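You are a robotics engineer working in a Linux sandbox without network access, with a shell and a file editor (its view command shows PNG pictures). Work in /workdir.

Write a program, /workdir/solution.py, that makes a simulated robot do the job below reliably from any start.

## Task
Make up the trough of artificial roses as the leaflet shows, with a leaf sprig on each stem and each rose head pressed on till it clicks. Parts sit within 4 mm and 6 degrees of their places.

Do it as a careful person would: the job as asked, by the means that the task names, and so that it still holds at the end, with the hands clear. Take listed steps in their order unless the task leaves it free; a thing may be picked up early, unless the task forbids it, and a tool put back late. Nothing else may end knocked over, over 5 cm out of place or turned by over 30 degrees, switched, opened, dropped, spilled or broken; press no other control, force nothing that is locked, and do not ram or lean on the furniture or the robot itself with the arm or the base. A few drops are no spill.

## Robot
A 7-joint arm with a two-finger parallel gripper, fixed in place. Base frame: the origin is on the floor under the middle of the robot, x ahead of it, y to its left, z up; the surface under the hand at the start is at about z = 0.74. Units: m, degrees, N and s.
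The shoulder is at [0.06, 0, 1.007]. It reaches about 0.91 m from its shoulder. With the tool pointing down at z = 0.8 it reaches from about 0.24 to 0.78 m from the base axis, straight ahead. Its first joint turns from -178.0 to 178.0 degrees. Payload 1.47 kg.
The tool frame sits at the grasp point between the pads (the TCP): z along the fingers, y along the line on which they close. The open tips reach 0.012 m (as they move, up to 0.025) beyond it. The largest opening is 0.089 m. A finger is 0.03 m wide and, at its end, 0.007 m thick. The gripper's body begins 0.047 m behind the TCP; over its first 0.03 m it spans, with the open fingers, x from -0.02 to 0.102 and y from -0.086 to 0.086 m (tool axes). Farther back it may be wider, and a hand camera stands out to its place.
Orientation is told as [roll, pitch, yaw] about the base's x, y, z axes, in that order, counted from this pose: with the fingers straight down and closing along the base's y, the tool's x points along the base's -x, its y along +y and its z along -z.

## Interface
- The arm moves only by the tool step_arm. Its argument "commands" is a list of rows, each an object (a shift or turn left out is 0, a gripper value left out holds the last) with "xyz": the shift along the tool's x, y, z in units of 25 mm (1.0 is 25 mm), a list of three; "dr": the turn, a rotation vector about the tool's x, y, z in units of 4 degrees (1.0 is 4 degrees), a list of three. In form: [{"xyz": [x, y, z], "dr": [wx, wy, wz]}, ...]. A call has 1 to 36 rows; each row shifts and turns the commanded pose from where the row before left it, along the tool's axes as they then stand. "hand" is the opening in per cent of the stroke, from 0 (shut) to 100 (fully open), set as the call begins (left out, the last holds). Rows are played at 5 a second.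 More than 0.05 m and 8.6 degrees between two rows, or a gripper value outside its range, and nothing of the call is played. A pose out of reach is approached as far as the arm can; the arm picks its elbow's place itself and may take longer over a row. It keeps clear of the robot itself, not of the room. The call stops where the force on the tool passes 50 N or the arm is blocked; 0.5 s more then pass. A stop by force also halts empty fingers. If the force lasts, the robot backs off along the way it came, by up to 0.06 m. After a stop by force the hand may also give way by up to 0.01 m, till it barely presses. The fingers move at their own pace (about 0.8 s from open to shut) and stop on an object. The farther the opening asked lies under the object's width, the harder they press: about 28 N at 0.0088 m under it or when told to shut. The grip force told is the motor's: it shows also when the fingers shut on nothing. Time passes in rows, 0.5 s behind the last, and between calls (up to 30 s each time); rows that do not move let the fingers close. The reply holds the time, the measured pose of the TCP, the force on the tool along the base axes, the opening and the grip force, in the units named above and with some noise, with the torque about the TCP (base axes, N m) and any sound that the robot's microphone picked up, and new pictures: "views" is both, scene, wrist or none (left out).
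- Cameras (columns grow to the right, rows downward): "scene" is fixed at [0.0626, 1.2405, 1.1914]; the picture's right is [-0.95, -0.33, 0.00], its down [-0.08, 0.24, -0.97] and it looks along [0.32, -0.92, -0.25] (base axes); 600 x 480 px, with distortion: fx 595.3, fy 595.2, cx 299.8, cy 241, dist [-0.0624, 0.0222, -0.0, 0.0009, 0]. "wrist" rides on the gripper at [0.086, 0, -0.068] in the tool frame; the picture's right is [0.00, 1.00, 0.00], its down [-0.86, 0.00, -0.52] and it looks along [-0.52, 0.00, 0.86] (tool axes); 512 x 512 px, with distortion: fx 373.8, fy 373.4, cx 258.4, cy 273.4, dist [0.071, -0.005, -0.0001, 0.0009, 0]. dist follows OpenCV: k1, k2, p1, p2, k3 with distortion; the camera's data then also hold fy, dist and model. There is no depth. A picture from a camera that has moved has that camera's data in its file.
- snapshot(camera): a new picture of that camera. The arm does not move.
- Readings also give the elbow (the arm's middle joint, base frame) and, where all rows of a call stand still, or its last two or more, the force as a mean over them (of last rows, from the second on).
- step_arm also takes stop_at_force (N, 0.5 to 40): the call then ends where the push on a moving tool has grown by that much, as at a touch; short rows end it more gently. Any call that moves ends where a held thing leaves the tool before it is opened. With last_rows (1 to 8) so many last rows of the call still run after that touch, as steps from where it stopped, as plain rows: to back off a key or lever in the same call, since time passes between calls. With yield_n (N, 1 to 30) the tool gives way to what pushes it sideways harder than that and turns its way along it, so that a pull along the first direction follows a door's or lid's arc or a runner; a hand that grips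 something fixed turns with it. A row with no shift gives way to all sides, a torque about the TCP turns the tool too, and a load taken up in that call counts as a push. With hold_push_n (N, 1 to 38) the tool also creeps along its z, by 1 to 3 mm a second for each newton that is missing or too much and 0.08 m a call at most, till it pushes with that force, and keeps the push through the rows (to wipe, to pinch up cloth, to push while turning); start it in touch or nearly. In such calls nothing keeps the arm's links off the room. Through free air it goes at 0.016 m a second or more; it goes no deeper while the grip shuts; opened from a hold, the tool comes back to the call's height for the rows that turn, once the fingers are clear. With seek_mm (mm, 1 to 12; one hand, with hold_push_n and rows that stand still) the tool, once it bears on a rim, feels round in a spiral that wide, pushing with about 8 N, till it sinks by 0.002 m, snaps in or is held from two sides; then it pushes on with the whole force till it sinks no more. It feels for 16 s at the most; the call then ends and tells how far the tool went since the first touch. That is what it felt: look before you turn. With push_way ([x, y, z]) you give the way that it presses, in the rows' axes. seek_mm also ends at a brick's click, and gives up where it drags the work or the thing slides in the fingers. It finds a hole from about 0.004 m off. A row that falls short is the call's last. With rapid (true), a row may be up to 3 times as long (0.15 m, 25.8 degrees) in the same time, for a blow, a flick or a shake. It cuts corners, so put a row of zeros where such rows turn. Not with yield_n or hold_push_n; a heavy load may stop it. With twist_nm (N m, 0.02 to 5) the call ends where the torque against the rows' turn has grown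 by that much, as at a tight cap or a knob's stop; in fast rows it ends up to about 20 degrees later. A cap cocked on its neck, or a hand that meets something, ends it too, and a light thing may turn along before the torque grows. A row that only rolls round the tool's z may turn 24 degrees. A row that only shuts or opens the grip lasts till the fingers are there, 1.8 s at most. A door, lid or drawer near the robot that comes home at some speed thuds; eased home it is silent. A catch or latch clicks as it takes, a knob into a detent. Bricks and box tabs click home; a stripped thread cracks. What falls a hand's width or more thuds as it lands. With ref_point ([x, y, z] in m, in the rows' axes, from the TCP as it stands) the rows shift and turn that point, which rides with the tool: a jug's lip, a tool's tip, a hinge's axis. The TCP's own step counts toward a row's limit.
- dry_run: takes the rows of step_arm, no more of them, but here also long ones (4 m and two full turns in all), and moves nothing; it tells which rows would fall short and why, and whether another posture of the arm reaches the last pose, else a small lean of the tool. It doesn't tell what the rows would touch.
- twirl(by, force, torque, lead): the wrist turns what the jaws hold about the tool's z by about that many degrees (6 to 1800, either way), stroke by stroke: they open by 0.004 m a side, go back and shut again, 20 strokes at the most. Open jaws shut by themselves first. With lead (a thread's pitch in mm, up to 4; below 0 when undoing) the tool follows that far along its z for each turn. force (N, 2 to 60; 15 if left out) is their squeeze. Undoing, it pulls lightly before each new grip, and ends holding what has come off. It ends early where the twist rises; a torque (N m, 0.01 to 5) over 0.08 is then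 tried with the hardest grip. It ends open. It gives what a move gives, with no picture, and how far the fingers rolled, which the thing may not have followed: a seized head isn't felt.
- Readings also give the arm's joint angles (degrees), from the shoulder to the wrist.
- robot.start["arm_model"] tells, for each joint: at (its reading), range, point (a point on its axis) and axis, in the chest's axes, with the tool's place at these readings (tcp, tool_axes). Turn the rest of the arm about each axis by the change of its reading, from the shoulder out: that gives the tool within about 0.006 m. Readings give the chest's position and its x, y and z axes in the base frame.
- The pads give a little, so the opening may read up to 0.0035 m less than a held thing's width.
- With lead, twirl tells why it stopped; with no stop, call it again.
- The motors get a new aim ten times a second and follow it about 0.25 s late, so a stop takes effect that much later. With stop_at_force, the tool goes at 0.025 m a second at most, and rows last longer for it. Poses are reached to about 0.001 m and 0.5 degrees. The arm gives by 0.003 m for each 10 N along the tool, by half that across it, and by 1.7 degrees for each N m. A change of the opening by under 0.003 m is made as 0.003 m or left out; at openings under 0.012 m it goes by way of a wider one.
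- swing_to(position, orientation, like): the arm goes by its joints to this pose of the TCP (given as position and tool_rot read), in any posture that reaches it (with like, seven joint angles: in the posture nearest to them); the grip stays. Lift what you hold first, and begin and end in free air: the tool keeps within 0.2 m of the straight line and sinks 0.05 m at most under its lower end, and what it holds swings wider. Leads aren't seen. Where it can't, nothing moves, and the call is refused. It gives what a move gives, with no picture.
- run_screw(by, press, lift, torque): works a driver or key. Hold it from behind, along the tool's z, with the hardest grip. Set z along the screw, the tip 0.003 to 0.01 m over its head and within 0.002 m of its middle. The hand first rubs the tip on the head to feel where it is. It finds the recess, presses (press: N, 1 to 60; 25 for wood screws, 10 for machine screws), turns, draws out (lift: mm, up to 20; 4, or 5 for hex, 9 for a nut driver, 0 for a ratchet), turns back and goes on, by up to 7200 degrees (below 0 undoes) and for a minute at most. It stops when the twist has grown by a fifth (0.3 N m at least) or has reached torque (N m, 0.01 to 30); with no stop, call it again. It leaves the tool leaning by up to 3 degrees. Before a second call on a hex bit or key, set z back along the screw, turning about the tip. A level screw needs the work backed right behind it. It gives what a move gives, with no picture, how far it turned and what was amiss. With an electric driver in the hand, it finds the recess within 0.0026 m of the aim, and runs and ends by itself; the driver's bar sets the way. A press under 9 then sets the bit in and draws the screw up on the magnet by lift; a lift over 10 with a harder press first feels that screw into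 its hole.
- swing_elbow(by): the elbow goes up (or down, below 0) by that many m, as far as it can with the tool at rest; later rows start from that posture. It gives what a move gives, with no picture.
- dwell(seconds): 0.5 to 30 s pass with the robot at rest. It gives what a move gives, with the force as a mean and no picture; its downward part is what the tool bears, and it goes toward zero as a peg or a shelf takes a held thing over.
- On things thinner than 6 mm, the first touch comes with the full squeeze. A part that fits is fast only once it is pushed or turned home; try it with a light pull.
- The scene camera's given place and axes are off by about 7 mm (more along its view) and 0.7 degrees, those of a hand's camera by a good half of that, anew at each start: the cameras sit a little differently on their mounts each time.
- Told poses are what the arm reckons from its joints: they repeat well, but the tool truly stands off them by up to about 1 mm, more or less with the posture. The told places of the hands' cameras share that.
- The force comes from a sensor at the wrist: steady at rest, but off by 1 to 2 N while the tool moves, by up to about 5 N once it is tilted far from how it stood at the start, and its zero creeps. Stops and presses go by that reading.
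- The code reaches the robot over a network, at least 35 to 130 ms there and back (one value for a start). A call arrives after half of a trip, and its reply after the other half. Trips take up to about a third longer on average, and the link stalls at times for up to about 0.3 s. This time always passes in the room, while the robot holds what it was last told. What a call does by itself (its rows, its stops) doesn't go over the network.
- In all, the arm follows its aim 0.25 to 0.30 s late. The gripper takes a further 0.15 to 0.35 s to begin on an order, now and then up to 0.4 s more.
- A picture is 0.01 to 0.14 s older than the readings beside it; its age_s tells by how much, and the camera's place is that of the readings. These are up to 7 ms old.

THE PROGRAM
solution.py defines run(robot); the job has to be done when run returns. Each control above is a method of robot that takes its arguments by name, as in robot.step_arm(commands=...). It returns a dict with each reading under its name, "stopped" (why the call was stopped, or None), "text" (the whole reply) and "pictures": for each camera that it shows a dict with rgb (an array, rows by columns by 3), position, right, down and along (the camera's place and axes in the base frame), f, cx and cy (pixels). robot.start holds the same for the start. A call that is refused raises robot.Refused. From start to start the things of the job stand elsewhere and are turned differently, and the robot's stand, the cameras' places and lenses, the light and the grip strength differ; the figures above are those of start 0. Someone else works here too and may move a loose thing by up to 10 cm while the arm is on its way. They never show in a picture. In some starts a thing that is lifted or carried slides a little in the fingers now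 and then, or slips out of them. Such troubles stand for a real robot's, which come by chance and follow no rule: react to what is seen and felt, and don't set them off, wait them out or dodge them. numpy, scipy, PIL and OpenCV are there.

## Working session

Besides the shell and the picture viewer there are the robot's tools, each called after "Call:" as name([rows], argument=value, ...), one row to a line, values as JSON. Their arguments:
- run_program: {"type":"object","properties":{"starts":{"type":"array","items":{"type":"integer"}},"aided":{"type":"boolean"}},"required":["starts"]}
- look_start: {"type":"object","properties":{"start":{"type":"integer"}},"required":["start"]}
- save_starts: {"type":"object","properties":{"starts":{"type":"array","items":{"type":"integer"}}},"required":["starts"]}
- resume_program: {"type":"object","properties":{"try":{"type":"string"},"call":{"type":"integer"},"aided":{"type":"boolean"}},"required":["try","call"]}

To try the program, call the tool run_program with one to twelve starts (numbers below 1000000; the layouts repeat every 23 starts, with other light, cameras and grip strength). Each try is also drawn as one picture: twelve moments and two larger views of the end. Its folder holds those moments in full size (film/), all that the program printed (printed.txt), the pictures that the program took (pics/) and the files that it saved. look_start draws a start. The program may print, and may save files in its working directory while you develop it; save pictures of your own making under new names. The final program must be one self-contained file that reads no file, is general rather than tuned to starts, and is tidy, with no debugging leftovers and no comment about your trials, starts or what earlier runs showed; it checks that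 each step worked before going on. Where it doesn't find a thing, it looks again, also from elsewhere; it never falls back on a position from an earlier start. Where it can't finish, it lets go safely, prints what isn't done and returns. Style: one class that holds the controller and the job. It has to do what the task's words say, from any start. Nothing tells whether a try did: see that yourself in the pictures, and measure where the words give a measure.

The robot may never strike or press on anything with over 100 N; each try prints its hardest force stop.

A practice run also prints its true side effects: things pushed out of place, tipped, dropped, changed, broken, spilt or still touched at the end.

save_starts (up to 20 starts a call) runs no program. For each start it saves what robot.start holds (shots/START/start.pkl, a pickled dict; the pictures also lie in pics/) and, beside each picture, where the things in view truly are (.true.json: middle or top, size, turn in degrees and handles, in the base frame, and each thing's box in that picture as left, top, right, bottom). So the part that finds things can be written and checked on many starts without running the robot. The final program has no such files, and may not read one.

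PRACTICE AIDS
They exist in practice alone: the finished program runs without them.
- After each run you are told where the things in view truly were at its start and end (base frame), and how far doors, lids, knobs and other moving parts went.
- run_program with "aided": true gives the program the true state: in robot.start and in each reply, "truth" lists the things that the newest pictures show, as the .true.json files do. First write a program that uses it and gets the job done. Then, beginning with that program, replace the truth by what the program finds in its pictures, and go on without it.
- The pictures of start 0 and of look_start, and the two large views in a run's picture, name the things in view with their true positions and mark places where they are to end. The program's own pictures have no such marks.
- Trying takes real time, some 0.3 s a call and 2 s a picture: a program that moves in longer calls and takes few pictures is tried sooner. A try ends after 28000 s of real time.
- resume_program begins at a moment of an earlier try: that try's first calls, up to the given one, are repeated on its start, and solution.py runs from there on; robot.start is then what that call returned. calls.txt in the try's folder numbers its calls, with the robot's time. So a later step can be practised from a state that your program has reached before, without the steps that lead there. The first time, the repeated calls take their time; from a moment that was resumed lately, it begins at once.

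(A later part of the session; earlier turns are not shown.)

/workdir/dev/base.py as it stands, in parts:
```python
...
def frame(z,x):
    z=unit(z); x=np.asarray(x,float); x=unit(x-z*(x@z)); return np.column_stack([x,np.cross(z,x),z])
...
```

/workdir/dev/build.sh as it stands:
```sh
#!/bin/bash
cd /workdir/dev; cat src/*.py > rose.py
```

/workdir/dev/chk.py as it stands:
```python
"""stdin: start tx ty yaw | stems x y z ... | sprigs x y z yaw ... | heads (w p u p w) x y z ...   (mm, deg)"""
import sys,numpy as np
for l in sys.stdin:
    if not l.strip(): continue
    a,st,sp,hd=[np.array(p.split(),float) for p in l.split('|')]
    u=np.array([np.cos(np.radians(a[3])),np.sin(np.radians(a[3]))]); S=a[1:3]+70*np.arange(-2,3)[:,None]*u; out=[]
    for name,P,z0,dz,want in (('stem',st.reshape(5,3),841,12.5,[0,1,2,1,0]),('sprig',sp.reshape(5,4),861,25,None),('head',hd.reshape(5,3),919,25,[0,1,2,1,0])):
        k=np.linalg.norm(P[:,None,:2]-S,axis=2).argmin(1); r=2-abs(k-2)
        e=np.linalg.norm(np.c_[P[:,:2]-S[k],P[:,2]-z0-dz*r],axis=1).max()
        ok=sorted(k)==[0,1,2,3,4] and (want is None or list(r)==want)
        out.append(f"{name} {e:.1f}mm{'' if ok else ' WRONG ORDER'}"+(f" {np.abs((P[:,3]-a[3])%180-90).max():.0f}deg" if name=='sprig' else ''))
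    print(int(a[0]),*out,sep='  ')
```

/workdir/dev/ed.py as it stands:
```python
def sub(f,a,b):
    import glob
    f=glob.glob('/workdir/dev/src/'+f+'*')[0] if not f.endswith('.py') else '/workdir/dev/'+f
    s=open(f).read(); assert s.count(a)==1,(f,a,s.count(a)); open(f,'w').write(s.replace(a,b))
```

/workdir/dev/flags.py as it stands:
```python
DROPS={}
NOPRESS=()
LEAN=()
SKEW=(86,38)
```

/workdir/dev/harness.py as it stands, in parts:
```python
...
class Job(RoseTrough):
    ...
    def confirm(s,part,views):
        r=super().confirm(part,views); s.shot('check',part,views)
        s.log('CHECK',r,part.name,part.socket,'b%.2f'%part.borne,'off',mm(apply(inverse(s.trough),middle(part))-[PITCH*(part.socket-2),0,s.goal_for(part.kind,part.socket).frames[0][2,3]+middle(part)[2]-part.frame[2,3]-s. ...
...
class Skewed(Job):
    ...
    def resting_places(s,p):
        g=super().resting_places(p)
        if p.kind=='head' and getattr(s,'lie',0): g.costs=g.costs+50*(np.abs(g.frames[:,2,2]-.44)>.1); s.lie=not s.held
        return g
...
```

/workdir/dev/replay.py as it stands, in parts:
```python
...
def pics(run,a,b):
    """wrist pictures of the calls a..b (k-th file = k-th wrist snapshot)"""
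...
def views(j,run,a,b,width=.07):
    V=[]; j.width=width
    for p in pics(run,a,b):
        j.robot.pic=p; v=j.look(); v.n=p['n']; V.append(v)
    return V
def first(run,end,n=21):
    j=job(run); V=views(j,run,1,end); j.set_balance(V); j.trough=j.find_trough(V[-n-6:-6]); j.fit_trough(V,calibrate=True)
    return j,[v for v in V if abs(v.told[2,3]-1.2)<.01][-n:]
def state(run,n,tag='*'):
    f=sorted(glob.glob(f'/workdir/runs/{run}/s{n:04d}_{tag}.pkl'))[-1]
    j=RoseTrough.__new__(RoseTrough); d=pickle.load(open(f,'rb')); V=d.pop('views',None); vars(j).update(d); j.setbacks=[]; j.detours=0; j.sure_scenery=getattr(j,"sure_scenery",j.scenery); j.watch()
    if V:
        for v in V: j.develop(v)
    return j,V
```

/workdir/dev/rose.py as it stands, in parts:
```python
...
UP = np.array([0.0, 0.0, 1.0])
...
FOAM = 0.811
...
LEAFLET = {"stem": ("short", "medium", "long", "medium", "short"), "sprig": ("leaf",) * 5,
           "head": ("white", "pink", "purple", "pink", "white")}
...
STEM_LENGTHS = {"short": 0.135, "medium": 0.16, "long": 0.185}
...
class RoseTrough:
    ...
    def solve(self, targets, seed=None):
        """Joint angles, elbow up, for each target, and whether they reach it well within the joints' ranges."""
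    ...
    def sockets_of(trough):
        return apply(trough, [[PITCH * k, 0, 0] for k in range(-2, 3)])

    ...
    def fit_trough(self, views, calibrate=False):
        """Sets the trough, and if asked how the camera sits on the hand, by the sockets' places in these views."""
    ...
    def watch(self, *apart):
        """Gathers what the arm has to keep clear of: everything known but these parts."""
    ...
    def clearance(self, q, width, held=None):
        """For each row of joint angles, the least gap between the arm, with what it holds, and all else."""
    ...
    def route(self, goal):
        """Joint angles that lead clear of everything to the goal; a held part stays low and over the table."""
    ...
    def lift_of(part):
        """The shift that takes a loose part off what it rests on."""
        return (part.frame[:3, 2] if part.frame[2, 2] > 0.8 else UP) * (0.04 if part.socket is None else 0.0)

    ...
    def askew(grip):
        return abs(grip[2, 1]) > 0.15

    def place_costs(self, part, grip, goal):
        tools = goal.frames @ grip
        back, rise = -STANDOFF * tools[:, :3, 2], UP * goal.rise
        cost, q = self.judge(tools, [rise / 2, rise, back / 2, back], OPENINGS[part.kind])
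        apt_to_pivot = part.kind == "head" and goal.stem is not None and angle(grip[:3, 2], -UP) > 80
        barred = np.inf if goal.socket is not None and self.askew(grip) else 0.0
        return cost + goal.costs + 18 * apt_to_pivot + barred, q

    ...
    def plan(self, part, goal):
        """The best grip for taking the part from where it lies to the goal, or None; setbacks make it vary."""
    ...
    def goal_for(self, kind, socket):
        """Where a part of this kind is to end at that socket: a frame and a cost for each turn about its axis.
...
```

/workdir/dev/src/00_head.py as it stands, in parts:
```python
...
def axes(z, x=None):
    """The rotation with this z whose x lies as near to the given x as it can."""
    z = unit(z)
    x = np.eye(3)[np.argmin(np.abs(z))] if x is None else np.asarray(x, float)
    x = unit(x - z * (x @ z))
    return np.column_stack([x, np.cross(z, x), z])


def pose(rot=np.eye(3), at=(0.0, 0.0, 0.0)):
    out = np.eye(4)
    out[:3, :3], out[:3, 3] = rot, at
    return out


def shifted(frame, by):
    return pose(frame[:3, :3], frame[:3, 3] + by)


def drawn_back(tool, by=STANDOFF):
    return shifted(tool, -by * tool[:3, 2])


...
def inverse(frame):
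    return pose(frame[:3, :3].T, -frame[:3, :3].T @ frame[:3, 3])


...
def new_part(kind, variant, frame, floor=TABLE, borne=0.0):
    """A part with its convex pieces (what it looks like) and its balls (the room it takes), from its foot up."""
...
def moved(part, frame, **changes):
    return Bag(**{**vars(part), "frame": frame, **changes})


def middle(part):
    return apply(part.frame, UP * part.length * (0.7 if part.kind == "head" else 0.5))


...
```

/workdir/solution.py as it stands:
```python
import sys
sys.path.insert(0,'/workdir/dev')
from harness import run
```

```bash
cd /workdir/dev; cat > t_way.py <<'E'
from replay import *
run=sys.argv[1]
n=int(os.path.basename(sorted(glob.glob(f'/workdir/runs/{run}/s*_choose.pkl'))[9])[1:5]); j,_=state(run,n,'choose')
j.loose=[p for p in j.loose if p.kind=='head']; j.placed=[]
for kind in ('stem','sprig'):
    for k in range(5): j.placed.append(moved(new_part(kind,LEAFLET[kind][k],np.eye(4)),j.goal_for(kind,k).frames[0],socket=k))
def lying(g): g.costs=g.costs+50*(np.abs(g.frames[:,2,2]-.44)>.1); return g
allp=j.loose
for p in allp:
    j.loose=allp; j.held=None; pl=j.plan(p,lying(j.resting_places(p)))
    T=shifted(p.frame@pl.grip,j.lift_of(p)); j.q=j.solve(T,pl.q)[0][0]; j.tool=j.aim=T; j.width=.041
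    own=inverse(pl.grip); j.held=moved(p,pose(axes(own[:3,2],np.cross(own[:3,2],[0,1,0])),own[:3,3])); j.loose=[o for o in allp if o is not p]
    g=lying(j.resting_places(j.held)); j.watch(); c,q=j.place_costs(j.held,inverse(j.held.frame),g); c=c+np.abs(q[:,6]-j.q[6])/200
    for k in np.argsort(c)[:3]:
        goal,ok=j.solve(shifted(g.frames[k],UP*g.rise)@inverse(j.held.frame),q[k]); w=j.route(goal[0])
        print(p.name,'c%.1f'%c[k],'room %.3f %.3f'%tuple(j.clearance(np.vstack([j.q,goal]),j.width,j.held)),'q',j.q.round()[[0,4,5,6]],goal[0].round()[[0,4,5,6]],None if w is None else len(w))
E
export OMP_NUM_THREADS=1; (timeout 500 python3 t_way.py 033_start86 > /tmp/s0 2>&1 & timeout 500 python3 t_way.py 033_start38 > /tmp/s1 2>&1; wait); cat /tmp/s0 /tmp/s1 | cut -c1-130
```

```text
pink head c9.4 room 0.020 0.020 q [56. -2. 72. -4.] [-25.   5. -44.  -0.] 6
pink head c10.9 room 0.020 0.020 q [56. -2. 72. -4.] [ -25.   71.   47. -146.] 5
pink head c10.9 room 0.020 0.020 q [56. -2. 72. -4.] [ -26.   45.   62. -150.] 5
purple head c10.5 room 0.018 0.020 q [ 11.  15.  30. 118.] [ 50. -86.  53. 156.] 3
purple head c10.5 room 0.018 0.013 q [ 11.  15.  30. 118.] [ 27. -46.  92. 130.] None
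purple head c10.7 room 0.018 0.020 q [ 11.  15.  30. 118.] [ 29. -77.  56. 156.] 3
pink head c9.7 room 0.020 0.020 q [ 40. -27.  48. -61.] [-25.   5. -44.  -0.] None
pink head c10.6 room 0.020 0.020 q [ 40. -27.  48. -61.] [ -25.   71.   47. -146.] 4
pink head c10.6 room 0.020 0.020 q [ 40. -27.  48. -61.] [ -26.   45.   62. -150.] 4
white head c10.0 room 0.020 0.020 q [29.  9. 80. 72.] [-25.   4. -63.   1.] 4
white head c10.7 room 0.020 0.020 q [29.  9. 80. 72.] [ 28. -77.  56. 155.] 4
white head c10.7 room 0.020 0.017 q [29.  9. 80. 72.] [ 27. -46.  92. 129.] 3
white head c9.8 room 0.019 0.020 q [ 43.  -3.  80. -16.] [-25.   4. -63.   1.] 4
white head c10.9 room 0.019 0.020 q [ 43.  -3.  80. -16.] [ -30.   47.   71. -154.] None
white head c11.0 room 0.019 0.020 q [ 43.  -3.  80. -16.] [ -32.   73.   58. -154.] 5
purple head c10.1 room 0.018 0.020 q [  74.  -16.   34. -108.] [  38.   48.   89. -127.] 5
purple head c10.4 room 0.018 0.020 q [  74.  -16.   34. -108.] [  11.   57.   65. -153.] 4
purple head c10.5 room 0.018 0.020 q [  74.  -16.   34. -108.] [  29.   75.   57. -154.] 3
pink head c10.7 room 0.020 0.020 q [67.  1. 78.  6.] [  40.   49.   86. -127.] 3
pink head c11.0 room 0.020 0.020 q [67.  1. 78.  6.] [ 70. -66.  61. 154.] None
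pink head c11.0 room 0.020 0.020 q [67.  1. 78.  6.] [  11.   57.   65. -153.] None
pink head c10.7 room 0.020 0.020 q [96.  1. 60.  5.] [  38.   48.   89. -127.] 5
pink head c11.0 room 0.020 0.020 q [96.  1. 60.  5.] [ 70. -66.  61. 154.] 4
pink head c11.0 room 0.020 0.020 q [96.  1. 60.  5.] [  11.   57.   65. -153.] 4
white head c10.7 room 0.020 0.020 q [77.  1. 51.  2.] [  38.   48.   89. -127.] 6
white head c11.0 room 0.020 0.020 q [77.  1. 51.  2.] [  11.   57.   65. -153.] 4
white head c11.0 room 0.020 0.020 q [77.  1. 51.  2.] [ 70. -66.  61. 154.] 4
white head c10.8 room 0.020 0.020 q [80.  6. 82. 34.] [  38.   48.   89. -127.] 3
white head c10.8 room 0.020 0.020 q [80.  6. 82. 34.] [ 70. -66.  61. 154.] 5
white head c10.9 room 0.020 0.019 q [80.  6. 82. 34.] [ 87. -78.  56. 155.] 5
```

```bash
cd /workdir/dev; python3 - <<'E'
from ed import sub
sub('70','''    def route(self, goal):
        """Joint angles that lead clear of everything to the goal; a held part stays low and over the table."""
''','''    def route(self, goal, lowness):
        """Joint angles that lead clear of everything to the goal; a held part stays low and over the table."""
''')
sub('70','self.random.uniform(0, 1, count) ** 1.5 * np.maximum','self.random.uniform(0, 1, count) ** lowness * np.maximum')
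sub('70','''        tries = (self.route(goal[0]) for _ in range(3 if reached[0] else 0))
''','''        tries = (self.route(goal[0], lowness) for lowness in (1.5, 1.0, 0.5, 0.25) if reached[0])
''')
E
./build.sh; sed -i -e 's/w=j.route(goal\[0\])/w=[j.route(goal[0],l) is not None for l in (1.5,1.5,1.0,.5,.25)]/' -e "s/^        print(p.name.*/        print(''.join('#' if x else '.' for x in w),end=' ',flush=True)/" t_way.py
export OMP_NUM_THREADS=1; (timeout 560 python3 t_way.py 033_start86 > /tmp/s0 2>&1 & timeout 560 python3 t_way.py 033_start38 > /tmp/s1 2>&1; wait); cat /tmp/s0; echo; cat /tmp/s1 | cut -c1-300
```

```text
##### ##### ##### ##### ...## ##### ..### ##### ##### ##### .#### ##### ##### ..### #.### 
#.### ##### ##### ##### ..### ...## ##### ##### .#### ##### ##### ##### ##### #.### ##### 
```

```bash
cd /workdir/dev; python3 - <<'E'
from ed import sub
sub('70','''        """Joint angles that lead clear of everything to the goal; a held part stays low and over the table."""
''','''        """Joint angles that lead clear of everything to the goal; a held part stays low and over the table.

        The way is picked through random places, which lie the lower the greater lowness is.
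        """
''')
sub('70','''    def askew(grip):
''','''    def askew(grip):
        """Whether the fingers close slantwise to the part's axis."""
''')
E
./build.sh; sed -i 's/^SKEW=.*/SKEW=()/' flags.py; cp -r src src_v8; cp rose.py rose_v8.py; cp rose.py ../solution.py; cd ..; python3 -c "import solution; print('ok')"; awk 'length>120' solution.py | wc -l; diff dev/rose_v7.py solution.py | grep -c '^>'
```

```text
ok
0
49
```

Call:
run_program(starts=[104,105,106,107,108,109,110,121])

```text
start 104: the program ran to its end; ended at 950 s after 768 calls; force stops 0; side effects: none; picture: runs/034_start104/film.png
truly, at the start (base frame, m): white flower trough middle [0.274, 0.508, 0.777], turned -45.0 degrees; short stem middle [0.131, 0.657, 0.814], turned -46.0 degrees; leaf sprig middle [0.254, 0.364, 0.75], turned 108.0 degrees; medium stem middle [0.175, 0.698, 0.826], turned -46.0 degrees; leaf sprig middle [0.353, 0.213, 0.751], turned 38.0 degrees; long stem middle [0.262, 0.781, 0.839], turned -46.0 degrees; leaf sprig middle [0.107, 0.366, 0.75], turned -63.0 degrees; medium stem middle [0.218, 0.739, 0.826], turned -46.0 degrees; leaf sprig middle [0.485, 0.3, 0.754], turned 125.0 degrees; short stem middle [0.086, 0.615, 0.813], turned -46.0 degrees; leaf sprig middle [0.418, 0.508, 0.75], turned 44.0 degrees; white rose head middle [0.262, 0.687, 0.762], turned -141.0 degrees; pink rose head middle [0.079, 0.461, 0.762], turned -176.0 degrees; purple rose head middle [0.148, 0.424, 0.762], turned -109.0 degrees; pink rose head middle [0.104, 0.786, 0.762], turned -138.0 degrees; white rose head middle [-0.016, 0.676, 0.776], turned 169.0 degrees
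truly, at the end (base frame, m): white flower trough middle [0.274, 0.508, 0.777], turned -45.0 degrees; short stem middle [0.175, 0.607, 0.841], turned -46.0 degrees; leaf sprig middle [0.226, 0.557, 0.886], turned 45.0 degrees; medium stem middle [0.324, 0.458, 0.854], turned -71.0 degrees; leaf sprig middle [0.275, 0.508, 0.911], turned -135.0 degrees; long stem middle [0.275, 0.508, 0.866], turned -46.0 degrees; leaf sprig middle [0.324, 0.458, 0.886], turned -135.0 degrees; medium stem middle [0.225, 0.557, 0.854], turned -47.0 degrees; leaf sprig middle [0.176, 0.606, 0.861], turned -135.0 degrees; short stem middle [0.374, 0.408, 0.841], turned -75.0 degrees; leaf sprig middle [0.374, 0.408, 0.861], turned 46.0 degrees; white rose head middle [0.176, 0.607, 0.919], turned -142.0 degrees; pink rose head middle [0.324, 0.458, 0.944], turned 167.0 degrees; purple rose head middle [0.275, 0.508, 0.969], turned -122.0 degrees; pink rose head middle [0.226, 0.557, 0.944], turned -154.0 degrees; white rose head middle [0.374, 0.408, 0.919], turned 123.0 degrees
the trough is made up

start 105: the program ran to its end; ended at 874 s after 756 calls; force stops 0; side effects: none; picture: runs/034_start105/film.png
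truly, at the start (base frame, m): white flower trough middle [0.349, 0.458, 0.777], turned 155.0 degrees; short stem middle [0.156, 0.558, 0.814], turned -45.0 degrees; leaf sprig middle [0.511, 0.127, 0.75], turned -118.0 degrees; medium stem middle [0.199, 0.6, 0.826], turned -45.0 degrees; leaf sprig middle [0.356, 0.203, 0.75], turned -53.0 degrees; long stem middle [0.284, 0.685, 0.839], turned -45.0 degrees; leaf sprig middle [0.61, 0.381, 0.764], turned 107.0 degrees; medium stem middle [0.241, 0.643, 0.826], turned -45.0 degrees; leaf sprig middle [0.273, 0.308, 0.75], turned -29.0 degrees; short stem middle [0.112, 0.515, 0.813], turned -45.0 degrees; leaf sprig middle [0.556, 0.249, 0.752], turned -136.0 degrees; white rose head middle [0.382, 0.629, 0.762], turned -26.0 degrees; pink rose head middle [0.045, 0.609, 0.762], turned -165.0 degrees; purple rose head middle [0.13, 0.657, 0.776], turned 29.0 degrees; pink rose head middle [0.27, 0.791, 0.776], turned 20.0 degrees; white rose head middle [0.179, 0.722, 0.776], turned 20.0 degrees
truly, at the end (base frame, m): white flower trough middle [0.349, 0.458, 0.777], turned 155.0 degrees; short stem middle [0.222, 0.517, 0.841], turned -55.0 degrees; leaf sprig middle [0.221, 0.517, 0.861], turned -115.0 degrees; medium stem middle [0.285, 0.487, 0.854], turned -54.0 degrees; leaf sprig middle [0.475, 0.399, 0.861], turned -114.0 degrees; long stem middle [0.348, 0.458, 0.867], turned -54.0 degrees; leaf sprig middle [0.412, 0.429, 0.886], turned 66.0 degrees; medium stem middle [0.412, 0.428, 0.854], turned -57.0 degrees; leaf sprig middle [0.285, 0.487, 0.886], turned -115.0 degrees; short stem middle [0.475, 0.398, 0.841], turned -84.0 degrees; leaf sprig middle [0.347, 0.458, 0.911], turned -115.0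 degrees; white rose head middle [0.222, 0.517, 0.919], turned -22.0 degrees; pink rose head middle [0.285, 0.487, 0.944], turned 170.0 degrees; purple rose head middle [0.347, 0.459, 0.969], turned 5.0 degrees; pink rose head middle [0.412, 0.428, 0.944], turned 10.0 degrees; white rose head middle [0.475, 0.398, 0.919], turned -19.0 degrees
the trough is made up

start 106: the program ran to its end; ended at 955 s after 846 calls; force stops 0; side effects: none; picture: runs/034_start106/film.png
truly, at the start (base frame, m): white flower trough middle [0.234, 0.489, 0.777], turned 39.0 degrees; short stem middle [0.116, 0.511, 0.814], turned -46.0 degrees; leaf sprig middle [0.41, 0.393, 0.75], turned 47.0 degrees; medium stem middle [0.159, 0.553, 0.826], turned -46.0 degrees; leaf sprig middle [0.357, 0.268, 0.75], turned -34.0 degrees; long stem middle [0.246, 0.636, 0.839], turned -46.0 degrees; leaf sprig middle [0.643, 0.365, 0.75], turned -123.0 degrees; medium stem middle [0.202, 0.595, 0.826], turned -46.0 degrees; leaf sprig middle [0.313, 0.152, 0.75], turned 140.0 degrees; short stem middle [0.071, 0.469, 0.813], turned -46.0 degrees; leaf sprig middle [0.5, 0.381, 0.75], turned -45.0 degrees; white rose head middle [0.241, 0.76, 0.762], turned -65.0 degrees; pink rose head middle [0.212, 0.287, 0.762], turned -48.0 degrees; purple rose head middle [0.052, 0.571, 0.776], turned 29.0 degrees; pink rose head middle [0.156, 0.662, 0.776], turned 41.0 degrees; white rose head middle [0.099, 0.608, 0.776], turned 109.0 degrees
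truly, at the end (base frame, m): white flower trough middle [0.234, 0.489, 0.777], turned 39.0 degrees; short stem middle [0.343, 0.577, 0.841], turned -66.0 degrees; leaf sprig middle [0.127, 0.399, 0.861], turned 131.0 degrees; medium stem middle [0.289, 0.533, 0.854], turned -52.0 degrees; leaf sprig middle [0.18, 0.443, 0.886], turned -50.0 degrees; long stem middle [0.235, 0.488, 0.867], turned -52.0 degrees; leaf sprig middle [0.289, 0.533, 0.886], turned -50.0 degrees; medium stem middle [0.18, 0.444, 0.854], turned -65.0 degrees; leaf sprig middle [0.236, 0.487, 0.911], turned -50.0 degrees; short stem middle [0.126, 0.4, 0.841], turned -51.0 degrees; leaf sprig middle [0.343, 0.577, 0.861], turned -50.0 degrees; white rose head middle [0.343, 0.577, 0.919], turned -71.0 degrees; pink rose head middle [0.18, 0.444, 0.944], turned -38.0 degrees; purple rose head middle [0.237, 0.487, 0.969], turned 9.0 degrees; pink rose head middle [0.289, 0.533, 0.944], turned 20.0 degrees; white rose head middle [0.127, 0.399, 0.919], turned 103.0 degrees
the trough is made up

start 107: the program ran to its end; ended at 876 s after 736 calls; force stops 0; side effects: none; picture: runs/034_start107/film.png
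truly, at the start (base frame, m): white flower trough middle [0.355, 0.412, 0.777], turned -40.0 degrees; short stem middle [0.142, 0.536, 0.814], turned -44.0 degrees; leaf sprig middle [0.625, 0.31, 0.75], turned 46.0 degrees; medium stem middle [0.184, 0.579, 0.826], turned -44.0 degrees; leaf sprig middle [0.414, 0.069, 0.75], turned 127.0 degrees; long stem middle [0.268, 0.666, 0.839], turned -44.0 degrees; leaf sprig middle [0.535, 0.247, 0.764], turned 45.0 degrees; medium stem middle [0.226, 0.623, 0.826], turned -44.0 degrees; leaf sprig middle [0.491, 0.441, 0.75], turned 128.0 degrees; short stem middle [0.098, 0.492, 0.813], turned -44.0 degrees; leaf sprig middle [0.292, 0.258, 0.75], turned 178.0 degrees; white rose head middle [0.152, 0.662, 0.776], turned -48.0 degrees; pink rose head middle [0.001, 0.508, 0.762], turned 146.0 degrees; purple rose head middle [0.204, 0.415, 0.762], turned 57.0 degrees; pink rose head middle [0.31, 0.595, 0.762], turned 149.0 degrees; white rose head middle [0.143, 0.375, 0.762], turned 34.0 degrees
truly, at the end (base frame, m): white flower trough middle [0.356, 0.412, 0.777], turned -40.0 degrees; short stem middle [0.248, 0.501, 0.841], turned -53.0 degrees; leaf sprig middle [0.355, 0.412, 0.911], turned 49.0 degrees; medium stem middle [0.301, 0.457, 0.854], turned -53.0 degrees; leaf sprig middle [0.464, 0.323, 0.861], turned -129.0 degrees; long stem middle [0.356, 0.412, 0.866], turned -68.0 degrees; leaf sprig middle [0.409, 0.368, 0.886], turned 52.0 degrees; medium stem middle [0.41, 0.368, 0.854], turned -60.0 degrees; leaf sprig middle [0.302, 0.457, 0.886], turned -130.0 degrees; short stem middle [0.463, 0.323, 0.841], turned -106.0 degrees; leaf sprig middle [0.248, 0.501, 0.861], turned -130.0 degrees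; white rose head middle [0.463, 0.323, 0.919], turned -86.0 degrees; pink rose head middle [0.301, 0.457, 0.944], turned 107.0 degrees; purple rose head middle [0.356, 0.412, 0.969], turned 4.0 degrees; pink rose head middle [0.41, 0.367, 0.944], turned 125.0 degrees; white rose head middle [0.248, 0.501, 0.919], turned 23.0 degrees
the trough is made up

start 108: the program ran to its end; ended at 994 s after 822 calls; force stops 0; side effects: none; picture: runs/034_start108/film.png
truly, at the start (base frame, m): white flower trough middle [0.392, 0.388, 0.777], turned 135.0 degrees; short stem middle [0.252, 0.6, 0.814], turned -44.0 degrees; leaf sprig middle [0.497, 0.108, 0.75], turned 109.0 degrees; medium stem middle [0.294, 0.643, 0.826], turned -44.0 degrees; leaf sprig middle [0.504, 0.436, 0.75], turned -91.0 degrees; long stem middle [0.378, 0.73, 0.839], turned -44.0 degrees; leaf sprig middle [0.537, 0.529, 0.75], turned -57.0 degrees; medium stem middle [0.336, 0.686, 0.826], turned -44.0 degrees; leaf sprig middle [0.408, 0.53, 0.75], turned 23.0 degrees; short stem middle [0.208, 0.556, 0.813], turned -44.0 degrees; leaf sprig middle [0.553, 0.191, 0.764], turned 103.0 degrees; white rose head middle [0.241, 0.745, 0.762], turned 60.0 degrees; pink rose head middle [0.271, 0.33, 0.762], turned -4.0 degrees; purple rose head middle [0.1, 0.592, 0.776], turned 115.0 degrees; pink rose head middle [0.337, 0.784, 0.762], turned -60.0 degrees; white rose head middle [0.154, 0.669, 0.762], turned 157.0 degrees
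truly, at the end (base frame, m): white flower trough middle [0.393, 0.389, 0.777], turned 135.0 degrees; short stem middle [0.491, 0.289, 0.841], turned -89.0 degrees; leaf sprig middle [0.441, 0.338, 0.886], turned -137.0 degrees; medium stem middle [0.344, 0.438, 0.854], turned -59.0 degrees; leaf sprig middle [0.491, 0.289, 0.861], turned -136.0 degrees; long stem middle [0.393, 0.389, 0.866], turned -74.0 degrees; leaf sprig middle [0.344, 0.438, 0.886], turned -136.0 degrees; medium stem middle [0.441, 0.339, 0.854], turned -75.0 degrees; leaf sprig middle [0.295, 0.488, 0.861], turned 46.0 degrees; short stem middle [0.294, 0.488, 0.841], turned -58.0 degrees; leaf sprig middle [0.393, 0.388, 0.911], turned -136.0 degrees; white rose head middle [0.491, 0.289, 0.919], turned 14.0 degrees; pink rose head middle [0.344, 0.438, 0.944], turned -4.0 degrees; purple rose head middle [0.393, 0.388, 0.969], turned 71.0 degrees; pink rose head middle [0.441, 0.338, 0.944], turned -91.0 degrees; white rose head middle [0.295, 0.488, 0.919], turned 140.0 degrees
the trough is made up

start 109: the program ran to its end; ended at 895 s after 757 calls; force stops 0; side effects: none; picture: runs/034_start109/film.png
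truly, at the start (base frame, m): white flower trough middle [0.548, 0.089, 0.777], turned -88.0 degrees; short stem middle [0.428, 0.305, 0.814], turned -89.0 degrees; leaf sprig middle [0.365, 0.216, 0.75], turned 128.0 degrees; medium stem middle [0.489, 0.306, 0.826], turned -89.0 degrees; leaf sprig middle [0.375, -0.044, 0.75], turned 16.0 degrees; long stem middle [0.609, 0.309, 0.839], turned -89.0 degrees; leaf sprig middle [0.409, -0.203, 0.75], turned -103.0 degrees; medium stem middle [0.549, 0.308, 0.826], turned -89.0 degrees; leaf sprig middle [0.656, 0.057, 0.75], turned -150.0 degrees; short stem middle [0.367, 0.305, 0.813], turned -89.0 degrees; leaf sprig middle [0.673, -0.1, 0.75], turned -95.0 degrees; white rose head middle [0.647, 0.385, 0.776], turned 141.0 degrees; pink rose head middle [0.343, 0.402, 0.762], turned 4.0 degrees; purple rose head middle [0.445, 0.094, 0.762], turned 58.0 degrees; pink rose head middle [0.448, 0.239, 0.762], turned -59.0 degrees; white rose head middle [0.544, 0.431, 0.762], turned -64.0 degrees
truly, at the end (base frame, m): white flower trough middle [0.548, 0.089, 0.777], turned -88.0 degrees; short stem middle [0.552, -0.051, 0.841], turned -132.0 degrees; leaf sprig middle [0.546, 0.159, 0.886], turned -177.0 degrees; medium stem middle [0.549, 0.019, 0.854], turned -116.0 degrees; leaf sprig middle [0.552, -0.05, 0.861], turned 3.0 degrees; long stem middle [0.548, 0.089, 0.866], turned -101.0 degrees; leaf sprig middle [0.544, 0.229, 0.861], turned 4.0 degrees; medium stem middle [0.546, 0.159, 0.854], turned -102.0 degrees; leaf sprig middle [0.549, 0.02, 0.886], turned -176.0 degrees; short stem middle [0.544, 0.229, 0.841], turned -102.0 degrees; leaf sprig middle [0.548, 0.089, 0.911], turned -177.0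 degrees; white rose head middle [0.544, 0.229, 0.919], turned 127.0 degrees; pink rose head middle [0.546, 0.159, 0.944], turned -41.0 degrees; purple rose head middle [0.548, 0.089, 0.969], turned 104.0 degrees; pink rose head middle [0.549, 0.019, 0.944], turned -117.0 degrees; white rose head middle [0.552, -0.051, 0.919], turned -123.0 degrees
the trough is made up

start 110: the program ran to its end; ended at 911 s after 751 calls; force stops 0; side effects: none; picture: runs/034_start110/film.png
truly, at the start (base frame, m): white flower trough middle [0.354, 0.466, 0.777], turned -47.0 degrees; short stem middle [0.16, 0.567, 0.814], turned -44.0 degrees; leaf sprig middle [0.533, 0.178, 0.75], turned -3.0 degrees; medium stem middle [0.203, 0.61, 0.826], turned -44.0 degrees; leaf sprig middle [0.32, 0.25, 0.75], turned -13.0 degrees; long stem middle [0.287, 0.696, 0.839], turned -44.0 degrees; leaf sprig middle [0.651, 0.34, 0.75], turned -136.0 degrees; medium stem middle [0.244, 0.653, 0.826], turned -44.0 degrees; leaf sprig middle [0.547, 0.35, 0.764], turned 78.0 degrees; short stem middle [0.117, 0.523, 0.813], turned -44.0 degrees; leaf sprig middle [0.604, 0.461, 0.75], turned 155.0 degrees; white rose head middle [0.339, 0.631, 0.762], turned 51.0 degrees; pink rose head middle [0.167, 0.413, 0.762], turned 132.0 degrees; purple rose head middle [0.223, 0.318, 0.762], turned -74.0 degrees; pink rose head middle [0.03, 0.577, 0.776], turned 56.0 degrees; white rose head middle [0.261, 0.808, 0.762], turned -108.0 degrees
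truly, at the end (base frame, m): white flower trough middle [0.354, 0.466, 0.777], turned -47.0 degrees; short stem middle [0.45, 0.364, 0.841], turned -76.0 degrees; leaf sprig middle [0.451, 0.364, 0.861], turned 44.0 degrees; medium stem middle [0.402, 0.415, 0.854], turned -75.0 degrees; leaf sprig middle [0.258, 0.567, 0.861], turned 44.0 degrees; long stem middle [0.354, 0.466, 0.866], turned -60.0 degrees; leaf sprig middle [0.306, 0.517, 0.886], turned -138.0 degrees; medium stem middle [0.306, 0.517, 0.854], turned -61.0 degrees; leaf sprig middle [0.354, 0.466, 0.911], turned 45.0 degrees; short stem middle [0.258, 0.568, 0.841], turned -61.0 degrees; leaf sprig middle [0.402, 0.415, 0.886], turned -137.0 degrees; white rose head middle [0.45, 0.364, 0.919], turned 19.0 degrees; pink rose head middle [0.402, 0.415, 0.944], turned 101.0 degrees; purple rose head middle [0.354, 0.466, 0.969], turned -76.0 degrees; pink rose head middle [0.306, 0.517, 0.944], turned 24.0 degrees; white rose head middle [0.258, 0.568, 0.919], turned -125.0 degrees
the trough is made up

start 121: the program ran to its end; ended at 1137 s after 859 calls; force stops 0; side effects: none; picture: runs/034_start121/film.png
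truly, at the start (base frame, m): white flower trough middle [0.271, 0.379, 0.777], turned 96.0 degrees; short stem middle [0.162, 0.57, 0.814], turned -45.0 degrees; leaf sprig middle [0.363, 0.087, 0.751], turned -80.0 degrees; medium stem middle [0.205, 0.613, 0.826], turned -45.0 degrees; leaf sprig middle [0.521, 0.153, 0.75], turned 32.0 degrees; long stem middle [0.291, 0.697, 0.839], turned -45.0 degrees; leaf sprig middle [0.505, 0.433, 0.75], turned 155.0 degrees; medium stem middle [0.248, 0.655, 0.826], turned -45.0 degrees; leaf sprig middle [0.524, 0.276, 0.764], turned 165.0 degrees; short stem middle [0.117, 0.528, 0.813], turned -45.0 degrees; leaf sprig middle [0.569, 0.347, 0.75], turned 143.0 degrees; white rose head middle [0.2, 0.718, 0.776], turned -43.0 degrees; pink rose head middle [0.013, 0.572, 0.762], turned -62.0 degrees; purple rose head middle [0.119, 0.63, 0.776], turned 37.0 degrees; pink rose head middle [0.27, 0.801, 0.756], turned -50.0 degrees; white rose head middle [0.16, 0.674, 0.776], turned 117.0 degrees
truly, at the end (base frame, m): white flower trough middle [0.271, 0.379, 0.777], turned 96.0 degrees; short stem middle [0.256, 0.518, 0.841], turned -53.0 degrees; leaf sprig middle [0.279, 0.308, 0.886], turned 4.0 degrees; medium stem middle [0.264, 0.448, 0.854], turned -54.0 degrees; leaf sprig middle [0.286, 0.239, 0.861], turned 5.0 degrees; long stem middle [0.271, 0.378, 0.866], turned -55.0 degrees; leaf sprig middle [0.256, 0.518, 0.861], turned -173.0 degrees; medium stem middle [0.279, 0.309, 0.854], turned -70.0 degrees; leaf sprig middle [0.271, 0.378, 0.911], turned -173.0 degrees; short stem middle [0.286, 0.239, 0.841], turned -85.0 degrees; leaf sprig middle [0.265, 0.448, 0.886], turned -172.0 degrees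; white rose head middle [0.287, 0.239, 0.919], turned -7.0 degrees; pink rose head middle [0.264, 0.448, 0.944], turned -85.0 degrees; purple rose head middle [0.271, 0.378, 0.969], turned 13.0 degrees; pink rose head middle [0.279, 0.309, 0.944], turned -145.0 degrees; white rose head middle [0.257, 0.518, 0.919], turned 109.0 degrees
setback: the stem is no longer where it was
the trough is made up
```

```bash
cd /workdir/dev
python3 chk.py <<'E'
104 274 508 -45|175 607 841 324 458 854 275 508 866 225 557 854 374 408 841|226 557 886 45 275 508 911 -135 324 458 886 -135 176 606 861 -135 374 408 861 46|176 607 919 324 458 944 275 508 969 226 557 944 374 408 919
105 349 458 155|222 517 841 285 487 854 348 458 867 412 428 854 475 398 841|221 517 861 -115 475 399 861 -114 412 429 886 66 285 487 886 -115 347 458 911 -115|222 517 919 285 487 944 347 459 969 412 428 944 475 398 919
106 234 489 39|343 577 841 289 533 854 235 488 867 180 444 854 126 400 841|127 399 861 131 180 443 886 -50 289 533 886 -50 236 487 911 -50 343 577 861 -50|343 577 919 180 444 944 237 487 969 289 533 944 127 399 919
107 356 412 -40|248 501 841 301 457 854 356 412 866 410 368 854 463 323 841|355 412 911 49 464 323 861 -129 409 368 886 52 302 457 886 -130 248 501 861 -130|463 323 919 301 457 944 356 412 969 410 367 944 248 501 919
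108 393 389 135|491 289 841 344 438 854 393 389 866 441 339 854 294 488 841|441 338 886 -137 491 289 861 -136 344 438 886 -136 295 488 861 46 393 388 911 -136|491 289 919 344 438 944 393 388 969 441 338 944 295 488 919
109 548 89 -88|552 -51 841 549 19 854 548 89 866 546 159 854 544 229 841|546 159 886 -177 552 -50 861 3 544 229 861 4 549 20 886 -176 548 89 911 -177|544 229 919 546 159 944 548 89 969 549 19 944 552 -51 919
110 354 466 -47|450 364 841 402 415 854 354 466 866 306 517 854 258 568 841|451 364 861 44 258 567 861 44 306 517 886 -138 354 466 911 45 402 415 886 -137|450 364 919 402 415 944 354 466 969 306 517 944 258 568 919
121 271 379 96|256 518 841 264 448 854 271 378 866 279 309 854 286 239 841|279 308 886 4 286 239 861 5 256 518 861 -173 271 378 911 -173 265 448 886 -172|287 239 919 264 448 944 271 378 969 279 309 944 257 518 919
E
python3 - <<'E'
from replay import *
run='034_start106'; P=pics(run,740,900); print(' '.join('%d:%.2f'%(p['n'],p['position'][2]) for p in P))
j,V=first(run,90); V=[v for v in views(j,run,740,900,.054) if abs(v.told[2,3]-1.2)<.01]
G=np.split(np.arange(len(V)),np.flatnonzero(np.diff([v.n for v in V])>4)+1)
for g in G:
    vs=[V[k] for k in g]; j.fit_trough(vs); out=[]
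    for k in range(5):
        p=new_part('head',LEAFLET['head'][k],pose(at=j.sockets_of(j.trough)[k]+UP*(STEM_LENGTHS[LEAFLET['stem'][k]]-.037-.012)),FOAM); p.socket=k
        j.confirm(p,vs); j.confirm(p,vs); out.append((1000*(middle(p)-j.sockets_of(j.trough)[k])[:2]).round(1).tolist())
    print(vs[0].n,len(vs),out)
E
```

```text
104  stem 1.4mm  sprig 1.6mm 1deg  head 1.6mm
105  stem 1.4mm  sprig 2.0mm 1deg  head 2.2mm
106  stem 1.7mm  sprig 2.8mm 2deg  head 3.6mm
107  stem 1.5mm  sprig 1.2mm 2deg  head 1.4mm
108  stem 1.7mm  sprig 2.1mm 2deg  head 2.1mm
109  stem 1.5mm  sprig 1.7mm 2deg  head 1.4mm
110  stem 0.6mm  sprig 1.6mm 2deg  head 0.6mm
121  stem 1.0mm  sprig 1.5mm 2deg  head 1.6mm
741:1.13 743:1.20 745:1.20 747:1.20 750:1.20 752:1.20 754:1.20 758:1.07 760:1.09 762:1.11 764:1.09 767:1.12 769:1.14 771:1.16 773:1.14 777:1.06 781:1.12 783:1.14 785:1.16 787:1.14 789:1.20 791:1.20 793:1.20 796:1.20 798:1.20 800:1.20 804:1.07 806:1.09 808:1.11 810:1.09 813:1.12 815:1.14 817:1.16 819:1.14 823:1.06 827:1.12 829:1.14 831:1.16 833:1.14 835:1.20 837:1.20 839:1.20 842:1.20 844:1.20 846:1.20
743 6 [[-0.2, -0.8], [0.6, -0.2], [2.4, -0.3], [0.2, -0.2], [1.7, 0.3]]
789 6 [[-0.1, -1.3], [0.6, -0.4], [3.4, -0.0], [-0.0, -0.2], [1.5, 0.3]]
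835 6 [[-0.1, -1.0], [0.6, -0.3], [3.0, -1.5], [0.1, -0.1], [1.7, 0.5]]
```

```bash
cd /workdir/dev; python3 - <<'E'
from replay import *
run='034_start106'; j,V=first(run,90); A=views(j,run,740,900,.054); sel=lambda a,b:[v for v in A if a<=v.n<=b]
def head(vs):
    p=new_part('head','purple',pose(at=j.sockets_of(j.trough)[2]+UP*(.185-.049)),FOAM); p.socket=2
    for _ in range(2): j.confirm(p,vs)
    return p
r=lambda x:(1000*x).round(1).tolist()
for rev,ex,gr,co in (((743,754),(767,773),777,(781,787)),((789,800),(813,819),823,(827,833))):
    j.fit_trough(sel(*rev)); S=j.sockets_of(j.trough)[2]; p=head(sel(*ex)); T=j.trough
    print('examined: middle',r(middle(p)-S)[:2],'foot',r(p.frame[:3,3]-S)[:2],'axis',p.frame[:2,2].round(3))
    ok=j.fit_trough(sel(*ex)); print(' socket by the same views',ok,r(j.sockets_of(j.trough)[2]-S)); j.trough=T
    tool=lambda n:sel(n,n)[0].told@inverse(j.mount)
    g=tool(gr); rel=drawn_back(tool(co[0]),-.06); print(' tcp at grip',r(g[:3,3]-S),'z',g[:3,2].round(3),'y',g[:3,1].round(2),'at release',r(rel[:3,3]-S),rel[:3,2].round(3))
    p=head(sel(*co)); print(' after',r(middle(p)-S)[:2])
E
```

```text
examined: middle [2.0, 0.3] foot [2.0, 0.2] axis [-0.001  0.004]
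 socket by the same views True [-0.4, 0.3, -0.1]
 tcp at grip [2.7, -0.5, 181.4] z [-0.002  0.005 -1.   ] y [ 0.9  -0.44 -0.  ] at release [-0.2, -0.7, 181.5] [ 0.006  0.004 -1.   ]
 after [3.1, 0.7]
examined: middle [3.0, 0.7] foot [2.6, 0.4] axis [0.014 0.009]
 socket by the same views True [-0.5, 0.0, -0.9]
 tcp at grip [4.3, 0.6, 181.0] z [-0.013  0.002 -1.   ] y [ 0.96 -0.28 -0.01] at release [0.1, 0.3, 181.7] [ 0.002  0.001 -1.   ]
 after [2.3, -1.2]
```

```bash
cd /workdir; cmp solution.py dev/rose_v8.py && echo same; wc solution.py; cat dev/chk.py
```

```text
same
 1817 11594 98241 solution.py
"""stdin: start tx ty yaw | stems x y z ... | sprigs x y z yaw ... | heads (w p u p w) x y z ...   (mm, deg)"""
import sys,numpy as np
for l in sys.stdin:
    if not l.strip(): continue
    a,st,sp,hd=[np.array(p.split(),float) for p in l.split('|')]
    u=np.array([np.cos(np.radians(a[3])),np.sin(np.radians(a[3]))]); S=a[1:3]+70*np.arange(-2,3)[:,None]*u; out=[]
    for name,P,z0,dz,want in (('stem',st.reshape(5,3),841,12.5,[0,1,2,1,0]),('sprig',sp.reshape(5,4),861,25,None),('head',hd.reshape(5,3),919,25,[0,1,2,1,0])):
        k=np.linalg.norm(P[:,None,:2]-S,axis=2).argmin(1); r=2-abs(k-2)
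        e=np.linalg.norm(np.c_[P[:,:2]-S[k],P[:,2]-z0-dz*r],axis=1).max()
        ok=sorted(k)==[0,1,2,3,4] and (want is None or list(r)==want)
        out.append(f"{name} {e:.1f}mm{'' if ok else ' WRONG ORDER'}"+(f" {np.abs((P[:,3]-a[3])%180-90).max():.0f}deg" if name=='sprig' else ''))
    print(int(a[0]),*out,sep='  ')
```

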